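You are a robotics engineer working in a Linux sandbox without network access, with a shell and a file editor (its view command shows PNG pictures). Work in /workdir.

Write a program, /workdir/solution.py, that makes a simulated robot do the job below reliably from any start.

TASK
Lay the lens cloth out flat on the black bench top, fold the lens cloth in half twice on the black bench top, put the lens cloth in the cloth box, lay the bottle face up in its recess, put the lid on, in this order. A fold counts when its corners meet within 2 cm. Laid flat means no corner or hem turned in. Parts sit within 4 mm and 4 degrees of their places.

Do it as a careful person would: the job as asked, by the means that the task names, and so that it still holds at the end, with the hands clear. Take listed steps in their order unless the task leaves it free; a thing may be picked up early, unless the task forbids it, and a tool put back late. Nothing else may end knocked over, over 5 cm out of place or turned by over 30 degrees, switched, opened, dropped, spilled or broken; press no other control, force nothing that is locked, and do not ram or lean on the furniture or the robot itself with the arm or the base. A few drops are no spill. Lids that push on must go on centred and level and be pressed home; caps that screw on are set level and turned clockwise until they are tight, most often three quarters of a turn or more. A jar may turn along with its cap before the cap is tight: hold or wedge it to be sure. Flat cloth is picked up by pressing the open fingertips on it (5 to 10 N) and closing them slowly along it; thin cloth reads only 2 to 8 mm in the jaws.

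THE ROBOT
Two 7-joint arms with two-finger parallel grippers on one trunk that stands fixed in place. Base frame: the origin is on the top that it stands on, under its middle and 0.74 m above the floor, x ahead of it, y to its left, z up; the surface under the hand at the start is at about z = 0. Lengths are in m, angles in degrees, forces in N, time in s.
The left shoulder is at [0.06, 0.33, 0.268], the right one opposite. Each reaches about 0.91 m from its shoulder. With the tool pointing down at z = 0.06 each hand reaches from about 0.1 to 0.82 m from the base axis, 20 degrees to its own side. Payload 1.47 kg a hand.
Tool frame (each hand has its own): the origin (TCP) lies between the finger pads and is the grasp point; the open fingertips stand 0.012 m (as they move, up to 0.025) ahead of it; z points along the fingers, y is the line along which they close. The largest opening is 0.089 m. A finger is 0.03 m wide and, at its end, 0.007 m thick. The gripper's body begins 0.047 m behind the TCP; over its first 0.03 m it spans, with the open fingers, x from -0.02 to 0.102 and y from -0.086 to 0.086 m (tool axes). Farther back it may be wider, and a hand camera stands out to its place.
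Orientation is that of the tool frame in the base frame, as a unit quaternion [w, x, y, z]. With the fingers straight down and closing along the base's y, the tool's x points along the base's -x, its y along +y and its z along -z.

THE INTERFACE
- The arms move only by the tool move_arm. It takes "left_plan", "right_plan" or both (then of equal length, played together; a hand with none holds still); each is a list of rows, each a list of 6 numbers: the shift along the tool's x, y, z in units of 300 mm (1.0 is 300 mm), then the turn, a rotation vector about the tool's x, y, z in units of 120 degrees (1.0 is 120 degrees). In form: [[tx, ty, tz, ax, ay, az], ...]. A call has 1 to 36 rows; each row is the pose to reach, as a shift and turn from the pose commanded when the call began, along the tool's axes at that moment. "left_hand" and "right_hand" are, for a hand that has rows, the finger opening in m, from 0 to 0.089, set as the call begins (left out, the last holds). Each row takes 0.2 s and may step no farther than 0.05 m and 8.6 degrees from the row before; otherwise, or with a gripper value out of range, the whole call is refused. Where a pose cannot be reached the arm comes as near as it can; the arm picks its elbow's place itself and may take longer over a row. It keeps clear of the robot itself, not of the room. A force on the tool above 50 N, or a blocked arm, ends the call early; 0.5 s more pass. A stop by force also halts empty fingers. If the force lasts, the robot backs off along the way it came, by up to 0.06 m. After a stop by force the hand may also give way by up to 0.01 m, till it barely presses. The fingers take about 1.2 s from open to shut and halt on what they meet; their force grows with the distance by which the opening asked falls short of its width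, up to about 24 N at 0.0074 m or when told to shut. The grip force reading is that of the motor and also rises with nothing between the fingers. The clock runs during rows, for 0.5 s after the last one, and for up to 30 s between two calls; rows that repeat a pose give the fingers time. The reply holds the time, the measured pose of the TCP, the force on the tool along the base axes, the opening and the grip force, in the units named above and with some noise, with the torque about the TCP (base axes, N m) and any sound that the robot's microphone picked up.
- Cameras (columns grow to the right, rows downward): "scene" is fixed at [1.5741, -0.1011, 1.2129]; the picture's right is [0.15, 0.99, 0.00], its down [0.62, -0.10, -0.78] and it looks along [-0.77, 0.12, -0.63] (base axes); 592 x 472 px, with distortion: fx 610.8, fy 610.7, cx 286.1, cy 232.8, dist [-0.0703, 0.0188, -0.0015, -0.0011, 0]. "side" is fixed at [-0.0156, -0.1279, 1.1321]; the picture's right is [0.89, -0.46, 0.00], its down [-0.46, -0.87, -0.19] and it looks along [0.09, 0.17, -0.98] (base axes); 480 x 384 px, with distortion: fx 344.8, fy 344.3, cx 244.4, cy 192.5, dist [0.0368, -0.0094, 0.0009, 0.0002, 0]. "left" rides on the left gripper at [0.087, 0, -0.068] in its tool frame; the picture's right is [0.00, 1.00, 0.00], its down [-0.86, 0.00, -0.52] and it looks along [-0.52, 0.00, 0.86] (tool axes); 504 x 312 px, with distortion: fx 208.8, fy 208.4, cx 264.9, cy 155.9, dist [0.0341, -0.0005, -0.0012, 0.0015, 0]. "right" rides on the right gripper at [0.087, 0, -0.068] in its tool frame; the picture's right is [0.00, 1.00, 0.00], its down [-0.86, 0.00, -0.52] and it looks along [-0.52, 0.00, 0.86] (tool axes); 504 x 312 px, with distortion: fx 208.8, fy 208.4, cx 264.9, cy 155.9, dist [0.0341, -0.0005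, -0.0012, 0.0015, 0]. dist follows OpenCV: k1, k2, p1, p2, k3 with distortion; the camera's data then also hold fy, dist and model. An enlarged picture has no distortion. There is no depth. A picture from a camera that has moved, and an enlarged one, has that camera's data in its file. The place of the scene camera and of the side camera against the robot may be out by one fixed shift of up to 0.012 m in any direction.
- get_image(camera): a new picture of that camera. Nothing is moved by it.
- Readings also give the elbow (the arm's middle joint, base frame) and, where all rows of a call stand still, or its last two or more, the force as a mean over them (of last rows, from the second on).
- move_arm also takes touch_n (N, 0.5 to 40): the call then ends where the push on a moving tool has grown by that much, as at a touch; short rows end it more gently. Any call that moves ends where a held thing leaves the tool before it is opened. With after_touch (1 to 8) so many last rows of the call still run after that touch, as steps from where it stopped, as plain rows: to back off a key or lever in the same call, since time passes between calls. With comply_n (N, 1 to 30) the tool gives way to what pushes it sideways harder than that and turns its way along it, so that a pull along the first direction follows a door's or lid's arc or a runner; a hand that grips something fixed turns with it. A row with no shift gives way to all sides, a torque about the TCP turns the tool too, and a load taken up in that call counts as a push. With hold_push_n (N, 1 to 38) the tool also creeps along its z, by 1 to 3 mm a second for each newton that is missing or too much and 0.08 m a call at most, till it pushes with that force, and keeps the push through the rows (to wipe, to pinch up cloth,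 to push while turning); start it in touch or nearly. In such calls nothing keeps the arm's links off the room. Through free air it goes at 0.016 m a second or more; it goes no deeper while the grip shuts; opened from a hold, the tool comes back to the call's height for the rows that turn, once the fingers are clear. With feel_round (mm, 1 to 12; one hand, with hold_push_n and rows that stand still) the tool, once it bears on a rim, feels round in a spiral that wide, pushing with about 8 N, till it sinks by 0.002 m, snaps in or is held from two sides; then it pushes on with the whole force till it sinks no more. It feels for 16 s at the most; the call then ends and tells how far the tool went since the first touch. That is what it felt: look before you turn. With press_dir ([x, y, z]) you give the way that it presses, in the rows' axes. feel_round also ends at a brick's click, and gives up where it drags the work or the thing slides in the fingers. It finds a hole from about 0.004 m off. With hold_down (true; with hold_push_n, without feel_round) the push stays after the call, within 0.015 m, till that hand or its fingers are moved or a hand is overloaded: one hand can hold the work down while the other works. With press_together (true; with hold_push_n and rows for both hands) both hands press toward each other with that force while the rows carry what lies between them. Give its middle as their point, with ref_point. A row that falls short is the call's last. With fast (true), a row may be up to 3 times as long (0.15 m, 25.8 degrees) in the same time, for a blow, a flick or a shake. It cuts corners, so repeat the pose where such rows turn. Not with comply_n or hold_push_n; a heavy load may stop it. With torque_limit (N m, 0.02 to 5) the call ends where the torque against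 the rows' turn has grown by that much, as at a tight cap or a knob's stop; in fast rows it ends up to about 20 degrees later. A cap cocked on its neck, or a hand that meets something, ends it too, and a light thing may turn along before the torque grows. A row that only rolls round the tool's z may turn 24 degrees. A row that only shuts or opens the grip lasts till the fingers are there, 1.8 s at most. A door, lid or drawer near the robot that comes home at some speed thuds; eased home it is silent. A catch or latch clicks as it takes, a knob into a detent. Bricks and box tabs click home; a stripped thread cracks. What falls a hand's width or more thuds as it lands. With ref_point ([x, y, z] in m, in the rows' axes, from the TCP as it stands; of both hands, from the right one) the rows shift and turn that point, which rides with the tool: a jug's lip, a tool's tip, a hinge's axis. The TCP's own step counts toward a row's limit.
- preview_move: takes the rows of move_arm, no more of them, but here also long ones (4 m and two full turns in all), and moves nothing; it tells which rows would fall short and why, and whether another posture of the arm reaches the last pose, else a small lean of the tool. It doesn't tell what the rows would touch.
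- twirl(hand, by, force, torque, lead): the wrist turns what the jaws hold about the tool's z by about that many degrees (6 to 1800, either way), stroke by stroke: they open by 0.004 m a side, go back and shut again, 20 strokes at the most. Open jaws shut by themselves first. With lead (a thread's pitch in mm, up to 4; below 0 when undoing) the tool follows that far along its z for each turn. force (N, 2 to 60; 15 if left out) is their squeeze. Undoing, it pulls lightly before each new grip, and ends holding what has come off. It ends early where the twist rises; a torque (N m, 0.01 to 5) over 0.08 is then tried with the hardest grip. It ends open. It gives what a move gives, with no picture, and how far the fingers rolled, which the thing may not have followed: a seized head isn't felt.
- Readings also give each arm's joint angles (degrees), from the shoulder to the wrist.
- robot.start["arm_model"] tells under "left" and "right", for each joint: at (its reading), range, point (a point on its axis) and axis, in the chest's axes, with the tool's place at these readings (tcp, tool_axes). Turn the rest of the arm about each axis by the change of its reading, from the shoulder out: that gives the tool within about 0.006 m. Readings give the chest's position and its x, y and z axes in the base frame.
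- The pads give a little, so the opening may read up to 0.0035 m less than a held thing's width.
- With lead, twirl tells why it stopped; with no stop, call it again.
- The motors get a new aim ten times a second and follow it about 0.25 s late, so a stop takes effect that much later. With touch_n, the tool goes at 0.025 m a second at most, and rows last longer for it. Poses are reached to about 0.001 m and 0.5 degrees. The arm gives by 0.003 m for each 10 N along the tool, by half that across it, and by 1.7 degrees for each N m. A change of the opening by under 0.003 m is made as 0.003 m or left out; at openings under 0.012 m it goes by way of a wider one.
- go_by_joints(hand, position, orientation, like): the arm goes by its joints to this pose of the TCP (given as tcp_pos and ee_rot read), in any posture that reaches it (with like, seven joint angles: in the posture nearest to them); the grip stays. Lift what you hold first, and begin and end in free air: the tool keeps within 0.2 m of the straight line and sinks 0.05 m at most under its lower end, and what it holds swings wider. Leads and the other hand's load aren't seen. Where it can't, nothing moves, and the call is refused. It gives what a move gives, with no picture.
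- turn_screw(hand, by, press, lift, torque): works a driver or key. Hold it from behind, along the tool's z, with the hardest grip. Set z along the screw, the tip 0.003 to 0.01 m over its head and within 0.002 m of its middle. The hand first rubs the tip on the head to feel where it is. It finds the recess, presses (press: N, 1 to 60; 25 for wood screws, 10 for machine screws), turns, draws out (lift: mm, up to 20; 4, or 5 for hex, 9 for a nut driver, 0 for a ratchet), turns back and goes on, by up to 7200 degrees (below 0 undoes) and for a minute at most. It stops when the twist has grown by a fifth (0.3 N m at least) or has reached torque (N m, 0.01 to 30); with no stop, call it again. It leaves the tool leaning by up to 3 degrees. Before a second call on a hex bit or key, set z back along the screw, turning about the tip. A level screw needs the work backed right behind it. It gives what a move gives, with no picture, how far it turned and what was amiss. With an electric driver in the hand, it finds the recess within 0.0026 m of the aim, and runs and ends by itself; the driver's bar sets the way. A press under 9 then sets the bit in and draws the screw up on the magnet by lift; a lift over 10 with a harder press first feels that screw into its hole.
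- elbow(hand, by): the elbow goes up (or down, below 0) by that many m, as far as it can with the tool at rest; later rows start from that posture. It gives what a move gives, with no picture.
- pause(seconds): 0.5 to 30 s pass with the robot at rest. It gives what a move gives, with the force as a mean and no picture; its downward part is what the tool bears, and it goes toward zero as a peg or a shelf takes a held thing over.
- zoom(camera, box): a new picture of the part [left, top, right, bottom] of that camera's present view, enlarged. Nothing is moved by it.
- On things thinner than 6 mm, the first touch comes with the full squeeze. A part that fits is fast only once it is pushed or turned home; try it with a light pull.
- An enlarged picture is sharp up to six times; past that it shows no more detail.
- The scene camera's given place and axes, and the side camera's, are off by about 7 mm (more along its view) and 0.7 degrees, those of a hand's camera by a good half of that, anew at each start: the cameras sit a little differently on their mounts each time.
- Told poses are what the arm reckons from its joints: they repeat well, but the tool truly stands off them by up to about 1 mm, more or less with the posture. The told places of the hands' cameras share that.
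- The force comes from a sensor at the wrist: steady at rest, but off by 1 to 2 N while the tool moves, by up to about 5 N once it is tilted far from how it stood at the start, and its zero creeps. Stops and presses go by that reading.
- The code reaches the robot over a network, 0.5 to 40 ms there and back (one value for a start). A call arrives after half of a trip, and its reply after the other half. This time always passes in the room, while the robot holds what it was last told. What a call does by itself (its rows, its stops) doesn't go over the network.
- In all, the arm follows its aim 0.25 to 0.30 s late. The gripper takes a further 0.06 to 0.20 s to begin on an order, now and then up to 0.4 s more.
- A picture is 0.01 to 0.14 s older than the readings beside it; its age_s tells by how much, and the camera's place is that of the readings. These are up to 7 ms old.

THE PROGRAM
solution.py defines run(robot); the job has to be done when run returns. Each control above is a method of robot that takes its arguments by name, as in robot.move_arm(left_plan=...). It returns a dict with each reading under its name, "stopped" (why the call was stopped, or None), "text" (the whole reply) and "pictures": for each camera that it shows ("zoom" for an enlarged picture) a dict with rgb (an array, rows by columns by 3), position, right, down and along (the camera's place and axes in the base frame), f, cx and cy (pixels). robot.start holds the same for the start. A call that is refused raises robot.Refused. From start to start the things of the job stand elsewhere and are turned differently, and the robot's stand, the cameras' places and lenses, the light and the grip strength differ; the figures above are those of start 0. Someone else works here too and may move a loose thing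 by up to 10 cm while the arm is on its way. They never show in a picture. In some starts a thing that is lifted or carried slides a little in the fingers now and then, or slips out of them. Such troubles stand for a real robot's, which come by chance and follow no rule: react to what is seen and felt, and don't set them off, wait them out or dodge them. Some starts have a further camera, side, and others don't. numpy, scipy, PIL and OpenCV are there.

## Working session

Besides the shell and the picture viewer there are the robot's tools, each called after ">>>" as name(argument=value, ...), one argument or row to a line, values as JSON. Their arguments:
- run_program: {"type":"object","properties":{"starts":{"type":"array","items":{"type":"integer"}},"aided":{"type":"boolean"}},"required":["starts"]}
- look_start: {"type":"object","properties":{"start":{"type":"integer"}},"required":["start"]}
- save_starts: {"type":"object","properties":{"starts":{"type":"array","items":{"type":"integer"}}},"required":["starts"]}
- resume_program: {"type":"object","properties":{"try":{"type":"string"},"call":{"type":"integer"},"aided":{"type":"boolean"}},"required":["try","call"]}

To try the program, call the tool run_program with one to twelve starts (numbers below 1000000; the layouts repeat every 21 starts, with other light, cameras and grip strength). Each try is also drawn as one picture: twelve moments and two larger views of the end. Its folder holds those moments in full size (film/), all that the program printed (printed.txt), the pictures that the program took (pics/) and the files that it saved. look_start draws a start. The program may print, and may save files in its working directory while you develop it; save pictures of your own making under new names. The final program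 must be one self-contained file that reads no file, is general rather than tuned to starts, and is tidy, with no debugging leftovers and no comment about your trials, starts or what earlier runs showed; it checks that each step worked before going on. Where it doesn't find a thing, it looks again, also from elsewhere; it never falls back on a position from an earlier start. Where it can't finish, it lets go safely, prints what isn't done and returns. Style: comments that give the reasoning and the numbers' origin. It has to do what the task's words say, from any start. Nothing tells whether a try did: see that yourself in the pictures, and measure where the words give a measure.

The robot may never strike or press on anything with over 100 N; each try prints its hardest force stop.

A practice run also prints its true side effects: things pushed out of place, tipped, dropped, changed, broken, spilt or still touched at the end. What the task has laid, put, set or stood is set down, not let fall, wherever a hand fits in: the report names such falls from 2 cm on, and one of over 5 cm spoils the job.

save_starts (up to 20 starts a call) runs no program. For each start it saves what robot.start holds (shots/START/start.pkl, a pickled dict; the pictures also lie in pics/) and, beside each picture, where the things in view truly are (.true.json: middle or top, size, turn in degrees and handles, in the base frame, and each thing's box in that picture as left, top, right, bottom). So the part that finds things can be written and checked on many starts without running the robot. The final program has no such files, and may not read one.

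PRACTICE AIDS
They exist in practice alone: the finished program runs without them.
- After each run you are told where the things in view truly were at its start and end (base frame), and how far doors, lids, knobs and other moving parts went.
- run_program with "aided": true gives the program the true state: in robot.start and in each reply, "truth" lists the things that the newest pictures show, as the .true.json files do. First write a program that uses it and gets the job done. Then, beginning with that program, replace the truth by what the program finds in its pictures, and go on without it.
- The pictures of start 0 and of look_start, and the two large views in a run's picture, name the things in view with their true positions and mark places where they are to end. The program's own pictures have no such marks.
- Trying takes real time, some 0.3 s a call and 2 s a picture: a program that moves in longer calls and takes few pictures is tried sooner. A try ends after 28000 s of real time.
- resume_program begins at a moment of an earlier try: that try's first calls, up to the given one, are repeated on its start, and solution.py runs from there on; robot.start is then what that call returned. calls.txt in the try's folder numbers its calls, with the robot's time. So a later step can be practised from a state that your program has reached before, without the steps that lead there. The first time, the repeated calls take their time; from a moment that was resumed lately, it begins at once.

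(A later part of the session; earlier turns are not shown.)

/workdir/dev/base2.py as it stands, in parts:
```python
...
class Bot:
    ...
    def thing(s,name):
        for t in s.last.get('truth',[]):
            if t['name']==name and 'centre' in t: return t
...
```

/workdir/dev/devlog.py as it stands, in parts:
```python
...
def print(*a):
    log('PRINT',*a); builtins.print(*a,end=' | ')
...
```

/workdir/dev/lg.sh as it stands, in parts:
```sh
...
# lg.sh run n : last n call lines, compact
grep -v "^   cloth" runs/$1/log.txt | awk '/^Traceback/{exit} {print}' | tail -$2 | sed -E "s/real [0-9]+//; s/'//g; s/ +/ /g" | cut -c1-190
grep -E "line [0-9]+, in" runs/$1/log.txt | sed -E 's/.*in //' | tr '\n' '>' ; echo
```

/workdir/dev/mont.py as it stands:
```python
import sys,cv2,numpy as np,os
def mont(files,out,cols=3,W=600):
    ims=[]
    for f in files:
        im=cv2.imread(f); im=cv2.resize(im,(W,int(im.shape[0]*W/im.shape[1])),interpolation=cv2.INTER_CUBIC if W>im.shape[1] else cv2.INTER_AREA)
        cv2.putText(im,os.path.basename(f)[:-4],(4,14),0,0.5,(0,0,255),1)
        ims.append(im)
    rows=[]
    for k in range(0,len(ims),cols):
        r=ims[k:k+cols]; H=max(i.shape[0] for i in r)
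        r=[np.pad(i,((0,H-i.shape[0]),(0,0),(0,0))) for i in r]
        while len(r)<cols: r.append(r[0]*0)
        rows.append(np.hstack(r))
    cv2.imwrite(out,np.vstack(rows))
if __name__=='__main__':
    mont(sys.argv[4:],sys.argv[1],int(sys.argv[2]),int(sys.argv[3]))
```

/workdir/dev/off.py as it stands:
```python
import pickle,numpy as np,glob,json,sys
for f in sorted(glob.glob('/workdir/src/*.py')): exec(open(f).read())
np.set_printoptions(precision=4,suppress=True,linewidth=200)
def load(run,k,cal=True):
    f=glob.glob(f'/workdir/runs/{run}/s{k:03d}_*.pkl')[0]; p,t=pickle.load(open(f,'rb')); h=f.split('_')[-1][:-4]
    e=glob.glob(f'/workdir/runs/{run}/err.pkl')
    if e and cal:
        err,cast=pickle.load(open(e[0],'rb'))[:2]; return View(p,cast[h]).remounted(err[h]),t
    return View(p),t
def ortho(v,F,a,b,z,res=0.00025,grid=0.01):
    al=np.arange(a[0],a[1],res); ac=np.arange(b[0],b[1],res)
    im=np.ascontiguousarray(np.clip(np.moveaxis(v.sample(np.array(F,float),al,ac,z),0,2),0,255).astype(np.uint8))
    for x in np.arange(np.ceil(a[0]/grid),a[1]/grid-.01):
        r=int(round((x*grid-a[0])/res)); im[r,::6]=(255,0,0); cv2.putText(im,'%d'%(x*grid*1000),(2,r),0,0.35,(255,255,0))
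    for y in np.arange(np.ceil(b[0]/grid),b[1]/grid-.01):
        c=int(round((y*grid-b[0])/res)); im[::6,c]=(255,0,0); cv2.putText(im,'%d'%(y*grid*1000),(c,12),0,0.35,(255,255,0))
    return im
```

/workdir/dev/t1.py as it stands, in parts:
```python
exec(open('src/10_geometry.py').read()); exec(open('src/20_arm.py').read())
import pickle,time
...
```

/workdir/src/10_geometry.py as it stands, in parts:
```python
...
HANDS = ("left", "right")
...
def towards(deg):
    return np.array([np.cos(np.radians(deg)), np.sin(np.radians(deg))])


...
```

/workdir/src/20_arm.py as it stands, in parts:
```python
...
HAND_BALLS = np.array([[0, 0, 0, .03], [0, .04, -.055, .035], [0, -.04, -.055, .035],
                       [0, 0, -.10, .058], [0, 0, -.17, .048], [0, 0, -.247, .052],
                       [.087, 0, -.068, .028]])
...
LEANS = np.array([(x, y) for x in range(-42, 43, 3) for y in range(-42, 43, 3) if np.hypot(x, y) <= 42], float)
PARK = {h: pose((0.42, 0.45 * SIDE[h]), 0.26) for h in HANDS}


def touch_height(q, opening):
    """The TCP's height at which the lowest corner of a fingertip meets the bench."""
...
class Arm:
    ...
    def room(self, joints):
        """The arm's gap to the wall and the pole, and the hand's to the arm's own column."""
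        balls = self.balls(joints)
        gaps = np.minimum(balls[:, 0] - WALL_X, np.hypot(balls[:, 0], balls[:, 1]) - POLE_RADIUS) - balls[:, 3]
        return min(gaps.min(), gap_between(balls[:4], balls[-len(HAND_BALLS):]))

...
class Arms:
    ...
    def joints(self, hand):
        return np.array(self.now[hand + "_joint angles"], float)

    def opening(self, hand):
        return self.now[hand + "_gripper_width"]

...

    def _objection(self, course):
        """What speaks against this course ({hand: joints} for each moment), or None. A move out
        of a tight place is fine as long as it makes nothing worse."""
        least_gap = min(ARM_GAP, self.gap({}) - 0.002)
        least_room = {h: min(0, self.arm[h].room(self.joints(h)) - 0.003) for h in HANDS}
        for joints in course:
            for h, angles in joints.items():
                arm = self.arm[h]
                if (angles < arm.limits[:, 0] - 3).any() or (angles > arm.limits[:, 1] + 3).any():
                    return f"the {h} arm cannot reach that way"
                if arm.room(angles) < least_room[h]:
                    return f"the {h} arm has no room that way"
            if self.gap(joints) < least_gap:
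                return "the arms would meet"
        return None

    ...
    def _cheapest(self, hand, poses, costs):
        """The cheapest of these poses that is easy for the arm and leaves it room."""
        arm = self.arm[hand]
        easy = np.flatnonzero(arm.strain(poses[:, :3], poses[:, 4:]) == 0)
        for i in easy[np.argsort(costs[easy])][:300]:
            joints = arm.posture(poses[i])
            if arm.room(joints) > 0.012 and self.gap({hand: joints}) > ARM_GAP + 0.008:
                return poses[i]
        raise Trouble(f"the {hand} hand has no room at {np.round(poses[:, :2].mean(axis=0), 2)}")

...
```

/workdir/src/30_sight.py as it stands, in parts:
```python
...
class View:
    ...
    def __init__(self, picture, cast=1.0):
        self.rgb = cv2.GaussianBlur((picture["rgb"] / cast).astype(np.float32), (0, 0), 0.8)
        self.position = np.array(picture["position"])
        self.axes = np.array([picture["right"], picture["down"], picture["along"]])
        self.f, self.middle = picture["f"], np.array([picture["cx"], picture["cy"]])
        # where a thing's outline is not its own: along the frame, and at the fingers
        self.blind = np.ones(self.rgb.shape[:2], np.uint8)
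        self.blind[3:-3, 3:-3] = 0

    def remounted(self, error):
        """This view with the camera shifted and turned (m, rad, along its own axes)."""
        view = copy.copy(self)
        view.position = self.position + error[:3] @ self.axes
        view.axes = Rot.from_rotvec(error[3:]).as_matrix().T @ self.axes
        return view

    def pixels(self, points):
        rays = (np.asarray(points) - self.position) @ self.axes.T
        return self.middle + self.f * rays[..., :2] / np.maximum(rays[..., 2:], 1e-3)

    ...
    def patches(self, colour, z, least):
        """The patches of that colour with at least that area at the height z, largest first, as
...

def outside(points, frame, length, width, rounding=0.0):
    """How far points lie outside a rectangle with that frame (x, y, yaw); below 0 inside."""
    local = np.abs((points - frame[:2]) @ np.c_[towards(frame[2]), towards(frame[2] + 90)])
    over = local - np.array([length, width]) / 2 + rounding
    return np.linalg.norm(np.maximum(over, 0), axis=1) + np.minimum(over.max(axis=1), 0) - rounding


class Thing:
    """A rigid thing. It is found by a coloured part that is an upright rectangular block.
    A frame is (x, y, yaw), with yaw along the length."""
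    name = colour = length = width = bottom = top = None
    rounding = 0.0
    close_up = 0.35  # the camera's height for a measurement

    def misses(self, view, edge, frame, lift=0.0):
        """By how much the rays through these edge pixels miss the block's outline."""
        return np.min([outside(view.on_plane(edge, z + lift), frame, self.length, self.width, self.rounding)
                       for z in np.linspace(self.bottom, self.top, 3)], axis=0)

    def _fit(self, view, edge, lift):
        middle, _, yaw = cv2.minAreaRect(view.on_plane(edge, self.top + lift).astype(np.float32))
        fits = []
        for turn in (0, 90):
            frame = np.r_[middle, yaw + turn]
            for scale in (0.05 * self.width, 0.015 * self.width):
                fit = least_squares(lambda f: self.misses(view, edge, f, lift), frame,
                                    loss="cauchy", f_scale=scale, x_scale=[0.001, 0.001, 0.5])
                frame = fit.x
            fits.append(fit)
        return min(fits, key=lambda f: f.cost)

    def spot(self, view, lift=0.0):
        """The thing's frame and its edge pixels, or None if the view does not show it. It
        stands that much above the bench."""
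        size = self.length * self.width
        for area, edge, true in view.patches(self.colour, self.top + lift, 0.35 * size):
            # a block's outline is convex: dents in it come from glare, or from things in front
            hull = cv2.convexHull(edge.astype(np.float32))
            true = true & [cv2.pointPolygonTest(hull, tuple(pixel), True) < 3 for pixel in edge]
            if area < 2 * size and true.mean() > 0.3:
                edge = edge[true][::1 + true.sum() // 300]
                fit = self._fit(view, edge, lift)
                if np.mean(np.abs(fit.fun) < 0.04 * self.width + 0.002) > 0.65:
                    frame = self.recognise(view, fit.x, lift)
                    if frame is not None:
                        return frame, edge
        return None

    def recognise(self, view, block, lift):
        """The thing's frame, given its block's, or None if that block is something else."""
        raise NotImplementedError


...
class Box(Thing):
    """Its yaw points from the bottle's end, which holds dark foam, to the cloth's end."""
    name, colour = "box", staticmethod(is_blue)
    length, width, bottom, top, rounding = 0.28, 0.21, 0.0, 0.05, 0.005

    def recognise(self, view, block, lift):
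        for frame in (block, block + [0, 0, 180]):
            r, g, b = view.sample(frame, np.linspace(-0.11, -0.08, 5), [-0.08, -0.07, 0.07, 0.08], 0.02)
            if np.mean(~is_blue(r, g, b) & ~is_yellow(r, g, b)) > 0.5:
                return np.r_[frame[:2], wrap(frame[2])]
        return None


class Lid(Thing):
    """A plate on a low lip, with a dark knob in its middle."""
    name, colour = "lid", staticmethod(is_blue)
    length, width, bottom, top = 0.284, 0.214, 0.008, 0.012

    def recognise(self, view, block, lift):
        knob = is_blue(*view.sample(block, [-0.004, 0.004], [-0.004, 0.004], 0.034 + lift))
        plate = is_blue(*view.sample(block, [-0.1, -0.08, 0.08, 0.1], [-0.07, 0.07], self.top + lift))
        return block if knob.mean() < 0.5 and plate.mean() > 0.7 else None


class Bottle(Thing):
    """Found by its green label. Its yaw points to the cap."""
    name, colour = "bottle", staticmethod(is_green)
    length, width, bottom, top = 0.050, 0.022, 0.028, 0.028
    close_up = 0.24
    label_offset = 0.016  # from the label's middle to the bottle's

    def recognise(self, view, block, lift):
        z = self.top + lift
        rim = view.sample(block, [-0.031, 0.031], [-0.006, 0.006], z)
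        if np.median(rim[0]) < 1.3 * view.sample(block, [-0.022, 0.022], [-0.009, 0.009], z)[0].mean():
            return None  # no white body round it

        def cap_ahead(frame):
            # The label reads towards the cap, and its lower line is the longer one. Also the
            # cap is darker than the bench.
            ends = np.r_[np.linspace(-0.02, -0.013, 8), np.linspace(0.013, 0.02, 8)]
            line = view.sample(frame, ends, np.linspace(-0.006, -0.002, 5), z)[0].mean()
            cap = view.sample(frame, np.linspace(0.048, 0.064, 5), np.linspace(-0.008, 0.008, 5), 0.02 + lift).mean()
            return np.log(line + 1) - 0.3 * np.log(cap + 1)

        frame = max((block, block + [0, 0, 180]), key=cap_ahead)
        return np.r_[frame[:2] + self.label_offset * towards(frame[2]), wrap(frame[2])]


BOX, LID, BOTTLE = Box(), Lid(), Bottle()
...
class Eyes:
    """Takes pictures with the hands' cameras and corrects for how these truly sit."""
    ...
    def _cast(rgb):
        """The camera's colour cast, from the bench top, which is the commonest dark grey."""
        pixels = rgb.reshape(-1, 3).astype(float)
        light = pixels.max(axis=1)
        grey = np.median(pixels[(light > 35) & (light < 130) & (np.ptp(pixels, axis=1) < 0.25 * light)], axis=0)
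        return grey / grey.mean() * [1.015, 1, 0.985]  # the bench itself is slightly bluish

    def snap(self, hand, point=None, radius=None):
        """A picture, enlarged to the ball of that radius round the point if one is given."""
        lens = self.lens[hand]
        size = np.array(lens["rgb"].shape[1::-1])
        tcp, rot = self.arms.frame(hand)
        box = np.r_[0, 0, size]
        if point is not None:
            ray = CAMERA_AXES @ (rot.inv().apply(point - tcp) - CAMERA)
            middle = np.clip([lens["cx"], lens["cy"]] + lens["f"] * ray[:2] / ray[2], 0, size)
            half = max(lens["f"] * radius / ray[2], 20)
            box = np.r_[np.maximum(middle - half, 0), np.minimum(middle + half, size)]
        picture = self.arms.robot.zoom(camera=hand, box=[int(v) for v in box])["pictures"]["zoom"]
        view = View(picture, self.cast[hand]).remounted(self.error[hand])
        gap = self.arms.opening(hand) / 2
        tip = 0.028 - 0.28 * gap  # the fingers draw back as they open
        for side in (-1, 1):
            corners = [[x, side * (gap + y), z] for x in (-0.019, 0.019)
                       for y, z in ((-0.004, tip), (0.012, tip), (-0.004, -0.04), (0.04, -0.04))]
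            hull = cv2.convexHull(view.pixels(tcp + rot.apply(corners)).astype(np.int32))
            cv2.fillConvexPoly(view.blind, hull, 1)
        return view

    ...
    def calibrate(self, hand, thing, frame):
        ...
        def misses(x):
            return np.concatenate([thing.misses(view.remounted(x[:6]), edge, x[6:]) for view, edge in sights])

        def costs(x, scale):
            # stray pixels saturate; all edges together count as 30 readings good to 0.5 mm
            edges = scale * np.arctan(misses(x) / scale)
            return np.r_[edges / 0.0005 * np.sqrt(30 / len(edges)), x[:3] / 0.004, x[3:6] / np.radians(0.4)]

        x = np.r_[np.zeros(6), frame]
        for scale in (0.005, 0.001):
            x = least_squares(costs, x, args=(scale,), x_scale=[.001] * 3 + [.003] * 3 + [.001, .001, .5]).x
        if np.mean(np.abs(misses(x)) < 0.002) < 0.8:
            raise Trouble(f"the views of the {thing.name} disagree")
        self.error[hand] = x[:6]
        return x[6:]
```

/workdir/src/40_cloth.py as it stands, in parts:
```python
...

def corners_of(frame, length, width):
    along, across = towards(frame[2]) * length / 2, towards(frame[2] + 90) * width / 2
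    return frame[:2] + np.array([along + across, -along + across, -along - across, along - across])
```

View /tmp/m.png

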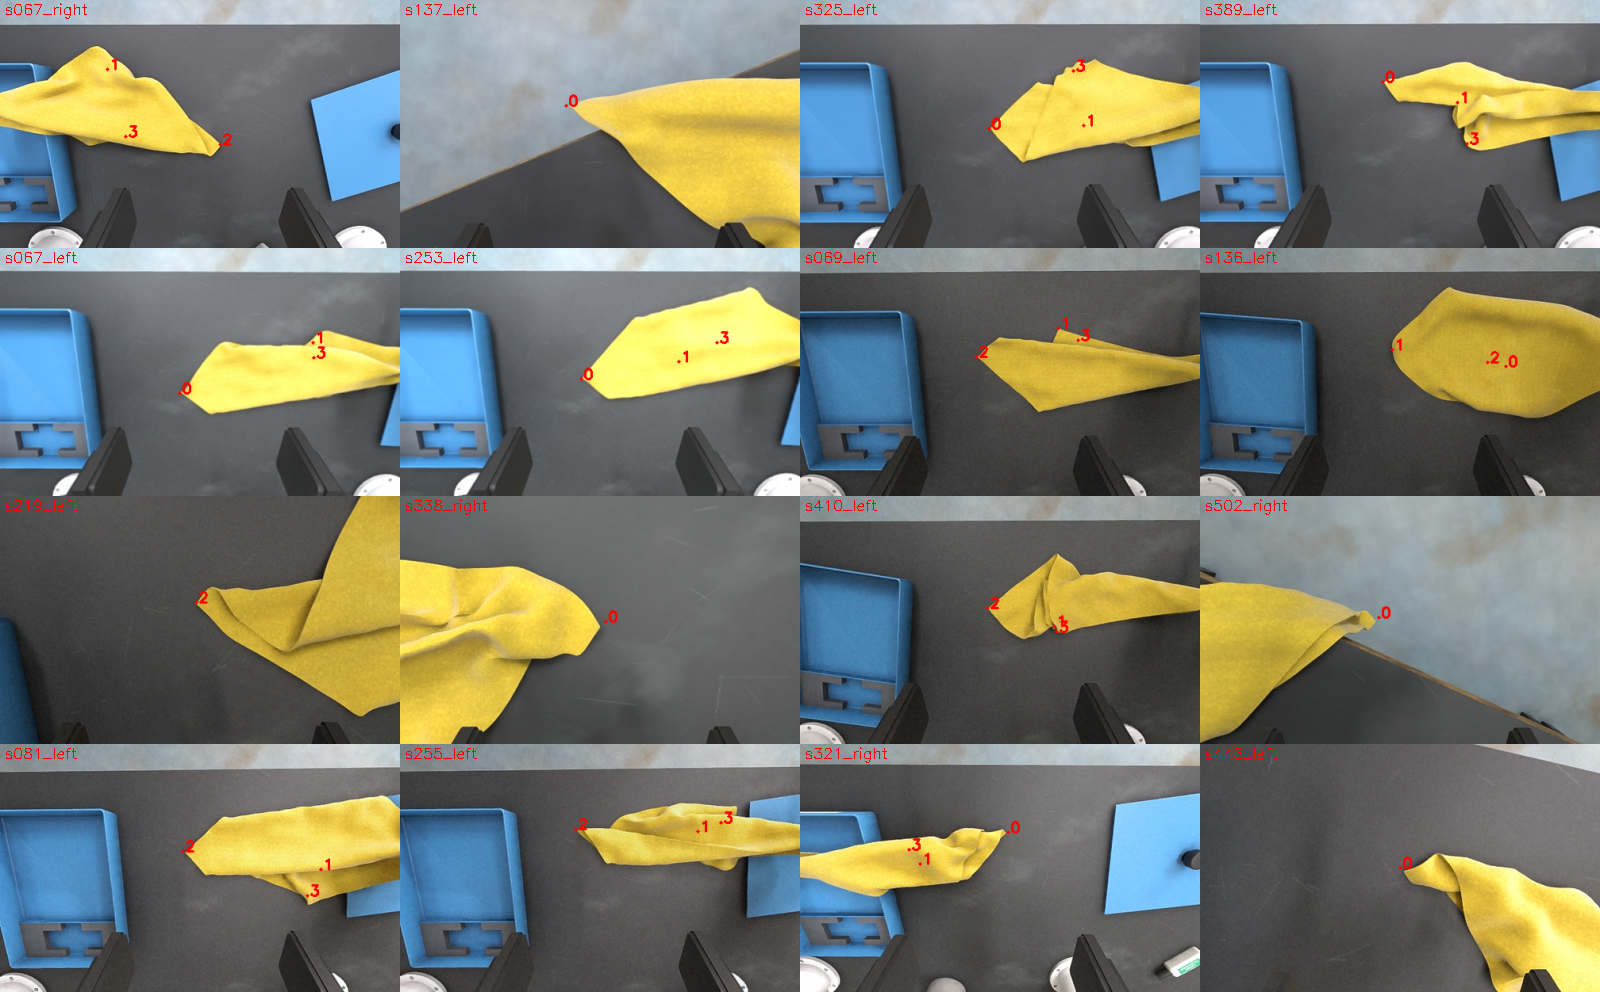

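View /tmp/m2.png

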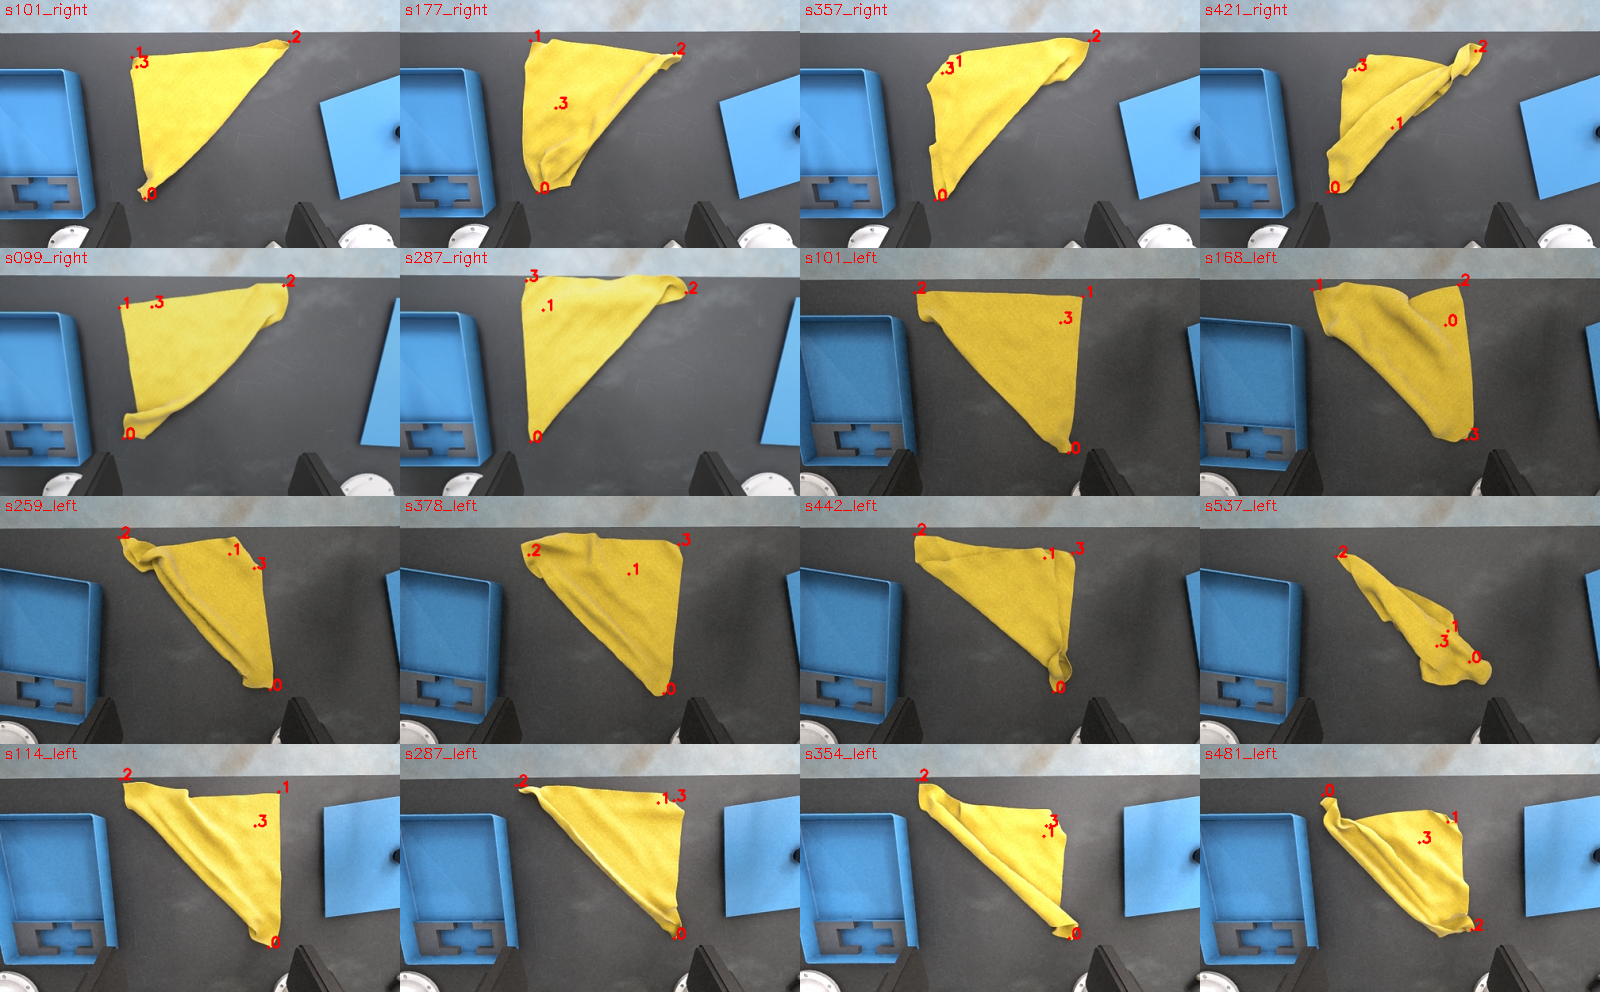

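```bash
cd /workdir && awk '/STATE 119/,/\[#138/' runs/024_start1/log.txt | sed -E "s/real [0-9]+//; s/'//g; s/ +/ /g; s/ j \[.*//" | cut -c1-130 | tail -16; python3 - <<'E'
import pickle,glob
for run in ('024_start20','024_start3','024_start5'):
    last=None
    for f in sorted(glob.glob(f'/workdir/runs/{run}/s*.pkl')):
        t=pickle.load(open(f,'rb'))[1]
        b=[(t[k]['centre'][:2],t[k]['yaw']) for k in ('cloth box','cleaner bottle','box lid') if k in t]
        if b!=last: print(run,f[-14:],b)
        last=b
E
```

```text
 right [ 0.464 -0.121 0.045 63.598 -0.121 0.195] F [-0.3, 0.2, 0.1] w 0.0032 9.8
[#131 212s ] move_arm {right_plan: 18}
 right [ 0.371 0.188 0.461 -0.231 -7.379 -12.395] F [-0.2, 0.0, -0.7] w 0.0032 10.1
[#132 215s ] move_arm {right_plan: 14}
 right [ 0.371 -0.289 0.093 0.229 0.001 -0.458] F [-0.1, 0.3, -0.4] w 0.0032 10.1
[#133 217s ] go_by_joints {}
 left [ 0.325 0.07 0.289 0.116 -18.19 -0.018] F [0.2, -0.7, 0.0] w 0.04 0.1
[#134 219s ] move_arm {left_plan: 1, left_hand: 0.089}
 left [ 0.325 0.07 0.288 0.116 -18.058 -0.018] F [0.3, -0.2, 0.0] w 0.0888 0.0
[#135 219s ] zoom {camera: left, box: [126, 0, 403, 261]}
 cloth [[0.541, 0.071, -0.026], [0.338, -0.051, 0.001], [0.363, -0.289, 0.067], [0.314, -0.037, 0.011]] 0.44 top 0.082
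[#136 220s ] go_by_joints {}
 left [ 0.473 0.065 0.117 -22.096 -17.999 5.743] F [0.1, 0.0, -0.4] w 0.0888 0.1
[#137 220s ] zoom {camera: left, box: [175, 31, 356, 213]}
 cloth [[0.541, 0.071, -0.026], [0.338, -0.051, 0.001], [0.363, -0.289, 0.067], [0.314, -0.037, 0.011]] 0.44 top 0.082
[#138 222s ] move_arm {left_plan: 5, left_hand: 0.04}
024_start20 /s006_left.pkl [([0.305, 0.18], 90.0), ([0.051, -0.566], 157.0), ([0.331, -0.604], 110.0)]
024_start20 s120_right.pkl [([0.299, 0.192], 86.0), ([0.051, -0.566], 157.0), ([0.331, -0.604], 110.0)]
024_start20 s187_right.pkl [([0.293, 0.205], 81.0), ([0.051, -0.566], 157.0), ([0.331, -0.604], 110.0)]
024_start3 /s006_left.pkl [([0.305, 0.18], 90.0), ([0.108, -0.567], 136.0), ([0.371, -0.488], -172.0)]
024_start5 /s006_left.pkl [([0.305, 0.38], 90.0), ([0.127, -0.17], -157.0), ([0.344, -0.381], -168.0)]
024_start5 s180_right.pkl [([0.305, 0.38], 90.0), ([0.115, -0.181], -157.0), ([0.344, -0.381], -168.0)]
```

```bash
cd /workdir && cat > dev/t6.py <<'E'
exec(open('/workdir/dev/off.py').read())
for s in range(21):
    T={}
    for f in glob.glob(f'/workdir/shots/{s}/pics/*.true.json'):
        for t in json.load(open(f))['things']:
            if 'centre' in t: T[t['name']]=t
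    by=T['cloth box']['centre'][1]; out=[]
    for n,(L,W) in (('box lid',None),('cleaner bottle',None)) if 0 else (('box lid',T['box lid']['size'][:2]),('cleaner bottle',(0.108,0.034))):
        t=T[n]; c=corners_of(np.r_[t['centre'][:2],t['yaw']],L,W)
        P=np.vstack([np.linspace(c[i],c[i-1],50) for i in range(4)]); P=P[P[:,0]>0.15]
        out.append(P[:,1].max() if len(P) else -9)
    print(s,'box edge %.3f'%(by-0.105),'lid edge %.3f bottle edge %.3f'%tuple(out),'free %.3f'%(by-0.105-max(out)),'bottle',T['cleaner bottle']['centre'][:2],T['cleaner bottle']['yaw'],'lid',T['box lid']['centre'][:2],T['box lid']['yaw'],'cloth',T['lens cloth']['centre'][:2])
E
python3 dev/t6.py; grep -l -i "someone\|moved" runs/*/printed.txt runs/*/calls.txt 2>/dev/null | head
```

```text
0 box edge 0.375 lid edge -0.004 bottle edge -9.000 free 0.379 bottle [0.095, -0.173] 38.0 lid [0.348, -0.169] 165.0 cloth [0.198, 0.12]
1 box edge 0.275 lid edge -0.185 bottle edge -9.000 free 0.460 bottle [0.036, -0.148] -133.0 lid [0.333, -0.354] -161.0 cloth [0.234, -0.017]
2 box edge 0.275 lid edge -0.295 bottle edge -9.000 free 0.570 bottle [0.023, -0.206] -93.0 lid [0.331, -0.409] 87.0 cloth [0.244, 0.02]
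3 box edge 0.075 lid edge -0.332 bottle edge -0.585 free 0.407 bottle [0.108, -0.567] 136.0 lid [0.371, -0.488] -172.0 cloth [0.309, -0.167]
4 box edge 0.425 lid edge -0.046 bottle edge -0.120 free 0.471 bottle [0.11, -0.093] 126.0 lid [0.317, -0.198] -174.0 cloth [0.32, 0.227]
5 box edge 0.275 lid edge -0.220 bottle edge -0.133 free 0.408 bottle [0.127, -0.17] -157.0 lid [0.344, -0.381] -168.0 cloth [0.212, 0.088]
6 box edge 0.425 lid edge 0.003 bottle edge -0.003 free 0.422 bottle [0.152, -0.027] -43.0 lid [0.375, -0.141] 179.0 cloth [0.274, 0.23]
7 box edge 0.075 lid edge -0.375 bottle edge -9.000 free 0.450 bottle [0.08, -0.568] -36.0 lid [0.346, -0.543] 18.0 cloth [0.247, -0.172]
8 box edge 0.275 lid edge -0.145 bottle edge -9.000 free 0.420 bottle [0.031, -0.193] 150.0 lid [0.296, -0.289] 1.0 cloth [0.247, 0.066]
9 box edge 0.175 lid edge -0.171 bottle edge -0.467 free 0.346 bottle [0.175, -0.522] -88.0 lid [0.367, -0.333] 13.0 cloth [0.243, -0.029]
10 box edge 0.075 lid edge -0.369 bottle edge -9.000 free 0.444 bottle [-0.013, -0.487] 101.0 lid [0.288, -0.511] 0.0 cloth [0.189, -0.127]
11 box edge 0.325 lid edge -0.108 bottle edge -0.183 free 0.433 bottle [0.2, -0.237] -91.0 lid [0.372, -0.255] 177.0 cloth [0.225, 0.092]
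12 box edge 0.375 lid edge 0.012 bottle edge -0.191 free 0.363 bottle [0.118, -0.164] -64.0 lid [0.352, -0.137] -176.0 cloth [0.295, 0.148]
13 box edge 0.175 lid edge -0.277 bottle edge -0.428 free 0.452 bottle [0.163, -0.485] -74.0 lid [0.381, -0.435] 10.0 cloth [0.237, -0.118]
14 box edge 0.275 lid edge -0.195 bottle edge -9.000 free 0.470 bottle [0.072, -0.174] -77.0 lid [0.343, -0.341] -178.0 cloth [0.254, 0.035]
15 box edge 0.075 lid edge -0.364 bottle edge -9.000 free 0.439 bottle [0.08, -0.563] 59.0 lid [0.298, -0.513] 4.0 cloth [0.271, -0.127]
16 box edge 0.275 lid edge -0.094 bottle edge -0.176 free 0.369 bottle [0.132, -0.2] -172.0 lid [0.335, -0.243] 176.0 cloth [0.227, 0.089]
17 box edge 0.375 lid edge 0.005 bottle edge -9.000 free 0.370 bottle [0.002, -0.137] 74.0 lid [0.287, -0.149] -173.0 cloth [0.188, 0.131]
18 box edge 0.075 lid edge -0.405 bottle edge -0.505 free 0.480 bottle [0.119, -0.55] -118.0 lid [0.33, -0.578] 156.0 cloth [0.24, -0.124]
19 box edge 0.275 lid edge -0.313 bottle edge -9.000 free 0.588 bottle [0.076, -0.133] -148.0 lid [0.282, -0.42] 90.0 cloth [0.311, 0.031]
20 box edge 0.075 lid edge -0.455 bottle edge -9.000 free 0.530 bottle [0.051, -0.566] 157.0 lid [0.331, -0.604] 110.0 cloth [0.278, -0.141]
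runs/018_start20/printed.txt
```

```bash
cd /workdir && python3 dev/mont.py /tmp/m.png 3 504 runs/024_start13/s0*.png; cat > dev/t7.py <<'E'
exec(open('/workdir/dev/off.py').read())
for k in (10,12,14):
    v,t=load('024_start13',k)
    for area,edge,true in v.patches(is_blue,0.05,0.01):
        hull=cv2.convexHull(edge.astype(np.float32)); tr=true&[cv2.pointPolygonTest(hull,tuple(p),True)<3 for p in edge]
        f=BOX._fit(v,edge[tr][::3],0)
        print(k,area/(.28*.21),true.mean(),tr.mean(),f.x,np.mean(np.abs(f.fun)<0.0104),BOX.recognise(v,f.x,0))
E
python3 dev/t7.py
```

```text
10 1.2212498935200216 0.9560669456066946 0.8242677824267782 [0.3101 0.2901 0.7137] 0.6363636363636364 [0.3101 0.2901 0.7137]
12 1.153445486335887 1.0 0.8135593220338984 [0.3093 0.279  1.3619] 0.7410714285714286 [0.3093 0.279  1.3619]
12 0.2364536837486231 0.6558139534883721 0.5627906976744186 [ 0.3147  0.665  91.5888] 0.5365853658536586 [ 0.3147  0.665  91.5888]
14 1.1493435587696377 1.0 1.0 [0.3142 0.2775 0.606 ] 0.55 [0.3142 0.2775 0.606 ]
```

View /tmp/m.png

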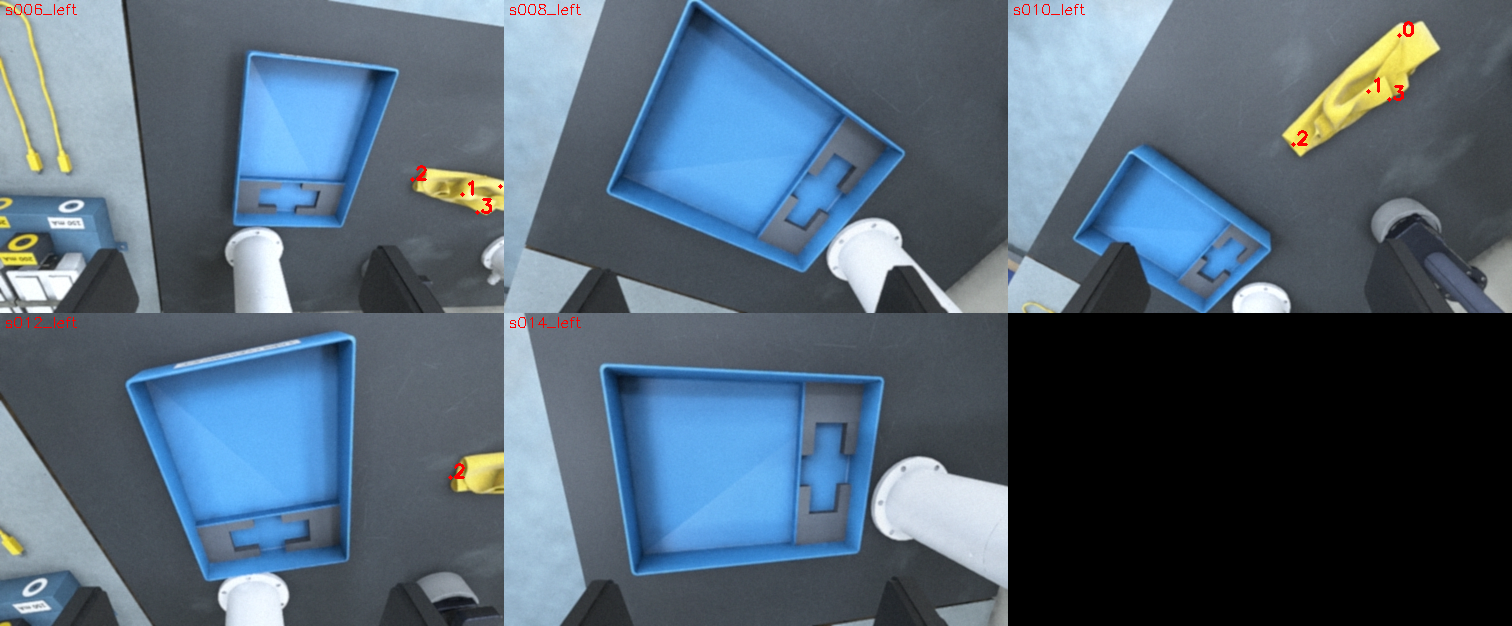

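```bash
cd /workdir && cat > dev/t7.py <<'E'
exec(open('/workdir/dev/off.py').read())
v,t=load('024_start13',14); print(t['cloth box'],v.position,v.f)
im=np.clip(v.rgb,0,255).astype(np.uint8).copy()
for area,edge,true in v.patches(is_blue,0.05,0.01):
    for p in edge.astype(int): im[min(p[1],312),min(p[0],503)]=(255,0,0)
for z in (0,0.05):
  for p in v.pixels(np.c_[corners_of(np.array([0.305,0.28,0]),0.28,0.21),np.full(4,z)]): cv2.circle(im,tuple(p.astype(int)),2,(255,255,0),-1)
cv2.imwrite('/tmp/m.png',cv2.resize(im,None,fx=2,fy=2)[:,:,::-1]); print(v.rgb[30,200],v.rgb[45,200],v.rgb[150,250])
s=pickle.load(open('shots/13/start.pkl','rb')); print({k:v for k,v in s['pictures']['left'].items() if k!='rgb'}, Eyes._cast(s['pictures']['left']['rgb']))
E
python3 dev/t7.py
```

```text
{'name': 'cloth box', 'centre': [0.305, 0.28, 0.025], 'size': [0.21, 0.28, 0.05], 'yaw': 90.0, 'tilt': 0, 'foot_top_z': [0.0, 0.05]} [0.3747 0.2158 0.3503] 272.1
[ 91.5048  99.5477 112.0146] [ 87.6659  95.1896 105.7909] [ 94.1635 170.3874 238.2119]
{'position': array([0.3037, 0.0423, 0.3963]), 'right': array([-0.002 ,  1.    ,  0.0033]), 'down': array([0.8564, 0.    , 0.5163]), 'along': array([ 0.5163,  0.0038, -0.8564]), 'f': 208.8, 'cx': 264.9, 'cy': 155.9, 'fy': 208.4, 'dist': array([ 0.0341, -0.0005, -0.0012,  0.0015,  0.    ]), 'model': 'radial', 'age_s': 0.134} [0.9338 0.99   1.0736]
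```

View /tmp/m.png

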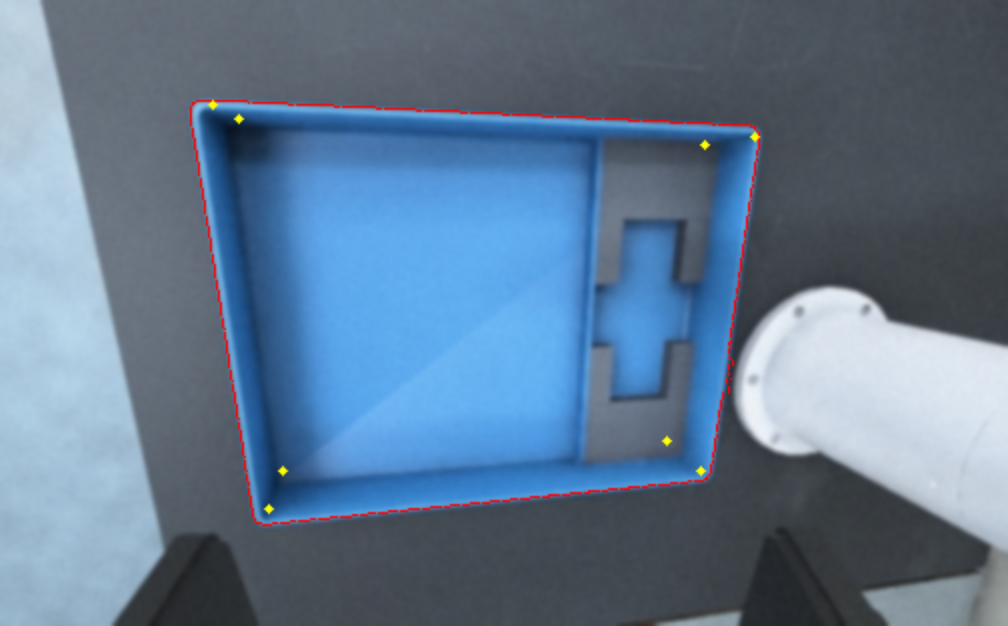

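```bash
cd /workdir && cat > dev/t7.py <<'E'
exec(open('/workdir/dev/off.py').read())
for f in sorted(glob.glob('runs/02[1-4]*/err.pkl')):
    e=pickle.load(open(f,'rb'))[0]; print(f[5:-8],[np.r_[e[h][:3]*1000,np.degrees(e[h][3:])].round(1) for h in HANDS])
S=[]
for k in (6,8,10,12,14):
    v,t=load('024_start13',k)
    area,edge,true=v.patches(is_blue,0.05,0.01)[0]
    hull=cv2.convexHull(edge.astype(np.float32)); tr=true&[cv2.pointPolygonTest(hull,tuple(p),True)<3 for p in edge]
    S.append((v,edge[tr][::3])); print(k,area/.28/.21,v.position)
for usef in (0,1):
    def m(x):
        out=[]
        for v,e in S:
            w=v.remounted(x[:6]); w.f=v.f*(1+usef*x[9]); out.append(BOX.misses(w,e,x[6:9]))
        return np.concatenate(out)
    x=np.r_[np.zeros(6),.305,.28,0,0]
    for sc in (0.01,0.001): x=least_squares(m,x,loss='cauchy',f_scale=sc,x_scale=[.001]*3+[.003]*3+[.001,.001,.5,.01]).x
    print(x,np.median(np.abs(m(x))))
E
python3 dev/t7.py
```

```text
Traceback (most recent call last):
  File "/workdir/dev/t7.py", line 3, in <module>
    e=pickle.load(open(f,'rb'))[0]; print(f[5:-8],[np.r_[e[h][:3]*1000,np.degrees(e[h][3:])].round(1) for h in HANDS])
      ~~~~~~~~~~~~~~~~~~~~~~~~~^^^
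KeyError: 0
```

```bash
cd /workdir && sed -i "s/runs\/02\[1-4\]/runs\/02[34]/" dev/t7.py && python3 dev/t7.py
```

```text
023_start1 [array([-1.5,  1.6, -5.1,  0. , -0.2,  0.1]), array([-4.3, -1.8, -7.9, -0.3,  0.1,  0.1])]
023_start20 [array([-0.9,  1.4, -6. ,  0.3, -0. ,  0.1]), array([ 1.6, -1.3, -6.7,  0.5,  0.3,  0. ])]
023_start3 [array([-3.5,  0.6, -5.7,  0.3,  0. ,  0.1]), array([ 3.4, -0.4, -2.9, -0.1,  0.1, -0. ])]
023_start5 [array([0.2, 0.1, 4.1, 0.2, 0.2, 0.2]), array([-0.7, -1.2, -3.4,  0.4,  0.2,  0. ])]
024_start1 [array([-0.9,  1.7, -5.1,  0.1, -0.3,  0.1]), array([-4. , -1.9, -7.9, -0.3,  0. ,  0.2])]
024_start2 [array([-1.6,  3.8, -5.9,  0.1, -0. ,  0. ]), array([-2.4, -0.5,  1.1, -0.2,  0.1,  0. ])]
024_start20 [array([-0.9,  1.4, -6. ,  0.3, -0. ,  0.1]), array([ 2.6, -3.2, -7.3,  0.2,  0.2,  0. ])]
024_start3 [array([-3.8,  1. , -5.8,  0.3,  0. ,  0.1]), array([ 3.3, -0.3, -2.8, -0.1,  0.1, -0. ])]
024_start5 [array([0.2, 0.2, 4.1, 0.2, 0.1, 0.2]), array([-0.5, -1.1, -3.3,  0.5,  0.1,  0. ])]
6 1.1538889186321413 [0.4706 0.4249 0.4205]
8 1.147536675845775 [0.4224 0.1976 0.3497]
10 1.2212498935200213 [ 0.3616 -0.0301  0.4193]
12 1.153445486335887 [0.4943 0.2679 0.3496]
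14 1.1493435587696377 [0.3747 0.2158 0.3503]
[ 0.003   0.0009  0.0164  0.0112 -0.0048  0.0079  0.3052  0.2815  0.4634  0.    ] 0.00042065879948723767
[ 0.0027  0.0017  0.0183  0.0134 -0.0049  0.0074  0.3055  0.2818  0.5046 -0.0058] 0.00045154160200576443
```

```bash
cd /workdir && cp -r src src_v1 && python3 - <<'E'
def sub(f,old,new):
    s=open(f).read(); assert s.count(old)==1,(f,old,s.count(old)); open(f,'w').write(s.replace(old,new))
f='src/30_sight.py'
sub(f,'''        self.blind[3:-3, 3:-3] = 0
''','''        self.blind[3:-3, 3:-3] = 0
        self.doubt = 0.0  # by how much the camera may be off along its view
''')
sub(f,'''        fits = []
        for turn in (0, 90):
            frame = np.r_[middle, yaw + turn]
            for scale in (0.05 * self.width, 0.015 * self.width):
                fit = least_squares(lambda f: self.misses(view, edge, f, lift), frame,
                                    loss="cauchy", f_scale=scale, x_scale=[0.001, 0.001, 0.5])
                frame = fit.x
            fits.append(fit)
''','''
        def costs(x):
            nearer = view.remounted(np.r_[0, 0, x[3] * view.doubt, 0, 0, 0])
            return np.r_[self.misses(nearer, edge, x[:3], lift), 0.001 * x[3]]

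        fits = []
        for turn in (0, 90):
            x = np.r_[middle, yaw + turn, 0]
            for scale in (0.05 * self.width, 0.015 * self.width):
                fit = least_squares(costs, x, loss="cauchy", f_scale=scale, x_scale=[0.001, 0.001, 0.5, 0.1],
                                    bounds=([-np.inf] * 3 + [-1], [np.inf] * 3 + [1]))
                x = fit.x
            fits.append(fit)
''')
sub(f,"frame = self.recognise(view, fit.x, lift)","frame = self.recognise(view, fit.x[:3], lift)")
sub(f,'''        gap = self.arms.opening(hand) / 2
''','''        view.doubt = 0.0 if self.error[hand].any() else 0.025
        gap = self.arms.opening(hand) / 2
''')
sub(f,"x[:3] / 0.004, x[3:6]","x[:3] / [0.004, 0.004, 0.008], x[3:6]")
sub(f,"for scale in (0.005, 0.001):\n            x = least","for scale in (0.015, 0.004, 0.001):\n            x = least")
# sizes of the whole things
sub(f,'''    name = colour = length = width = bottom = top = None
''','''    name = colour = length = width = bottom = top = None
    size = None      # length, width and height of the whole thing
''')
sub(f,'''    length, width, bottom, top, rounding = 0.28, 0.21, 0.0, 0.05, 0.005
''','''    length, width, bottom, top, rounding = 0.28, 0.21, 0.0, 0.05, 0.005
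    size = (0.28, 0.21, 0.05)
''')
sub(f,'''    length, width, bottom, top = 0.284, 0.214, 0.008, 0.012
''','''    length, width, bottom, top = 0.284, 0.214, 0.008, 0.012
    size = (0.284, 0.214, 0.012)
''')
sub(f,'''    close_up = 0.24
''','''    size = (0.108, 0.034, 0.028)
    close_up = 0.24
''')
sub(f,'''        size = self.length * self.width
        for area, edge, true in view.patches(self.colour, self.top + lift, 0.35 * size):''','''        full = self.length * self.width
        for area, edge, true in view.patches(self.colour, self.top + lift, 0.35 * full):''')
sub(f,"if area < 2 * size and","if area < 2 * full and")
s=open(f).read()
i=s.index('def outside('); j=s.index('class Thing:')
out=s[i:j]; open(f,'w').write(s[:i]+s[j:])
f='src/40_cloth.py'; s=open(f).read(); i=s.index('def corners_of'); cor=s[i:]; open(f,'w').write(s[:i])
f='src/10_geometry.py'
s=open(f).read().rstrip('\n')+'\n\n\n'+'''def moved(q, old, new):
    """The pose q, taken along with a thing from one frame (x, y, yaw) to another."""
    turn = new[2] - old[2]
    spin = np.c_[towards(turn), towards(turn + 90)]
    return np.r_[new[:2] + spin @ (q[:2] - old[:2]), q[2], q[3] + turn, spin @ q[4:]]


'''+out+cor.rstrip('\n')+'\n\n\n'
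open(f,'w').write(s)
f='src/20_arm.py'
sub(f,'''for h in HANDS}

    def frame(self, hand):''','''for h in HANDS}
        self.things = {}  # {thing: frame} of what the hands must keep clear of

    def frame(self, hand):''')
sub(f,'''    def _objection(self, course):''','''    def room(self, hand, joints):
        """The arm's gap to all that stands about."""
        balls = self.arm[hand].balls(joints)[-len(HAND_BALLS):]
        gaps = [np.hypot(np.maximum(outside(balls[:, :2], frame, *thing.size[:2]), 0),
                         np.maximum(balls[:, 2] - thing.size[2], 0)) - balls[:, 3] for thing, frame in self.things.items()]
        return np.r_[(self.arm[hand].room(joints), *gaps)].min()

    def _objection(self, course):''')
sub(f,"min(0, self.arm[h].room(self.joints(h)) - 0.003)","min(0, self.room(h, self.joints(h)) - 0.003)")
sub(f,"if arm.room(angles) < least_room[h]:","if self.room(h, angles) < least_room[h]:")
sub(f,"if arm.room(joints) > 0.012 and","if self.room(hand, joints) > 0.008 and")
E
cat > dev/t7.py <<'E'
exec(open('/workdir/dev/off.py').read())
import time
for k in (6,8,10,12,14):
    v,t=load('024_start13',k); v.doubt=0.025; t0=time.time(); s=BOX.spot(v); print(s and s[0],time.time()-t0)
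E
python3 dev/t7.py
```

```text
[0.3008 0.2819 1.0897] 0.03830122947692871
[0.3045 0.2845 0.8882] 0.032712697982788086
[0.3013 0.286  0.6971] 0.0339810848236084
[0.3001 0.284  1.2468] 0.03397345542907715
[0.307  0.285  0.6744] 0.03969216346740723
```

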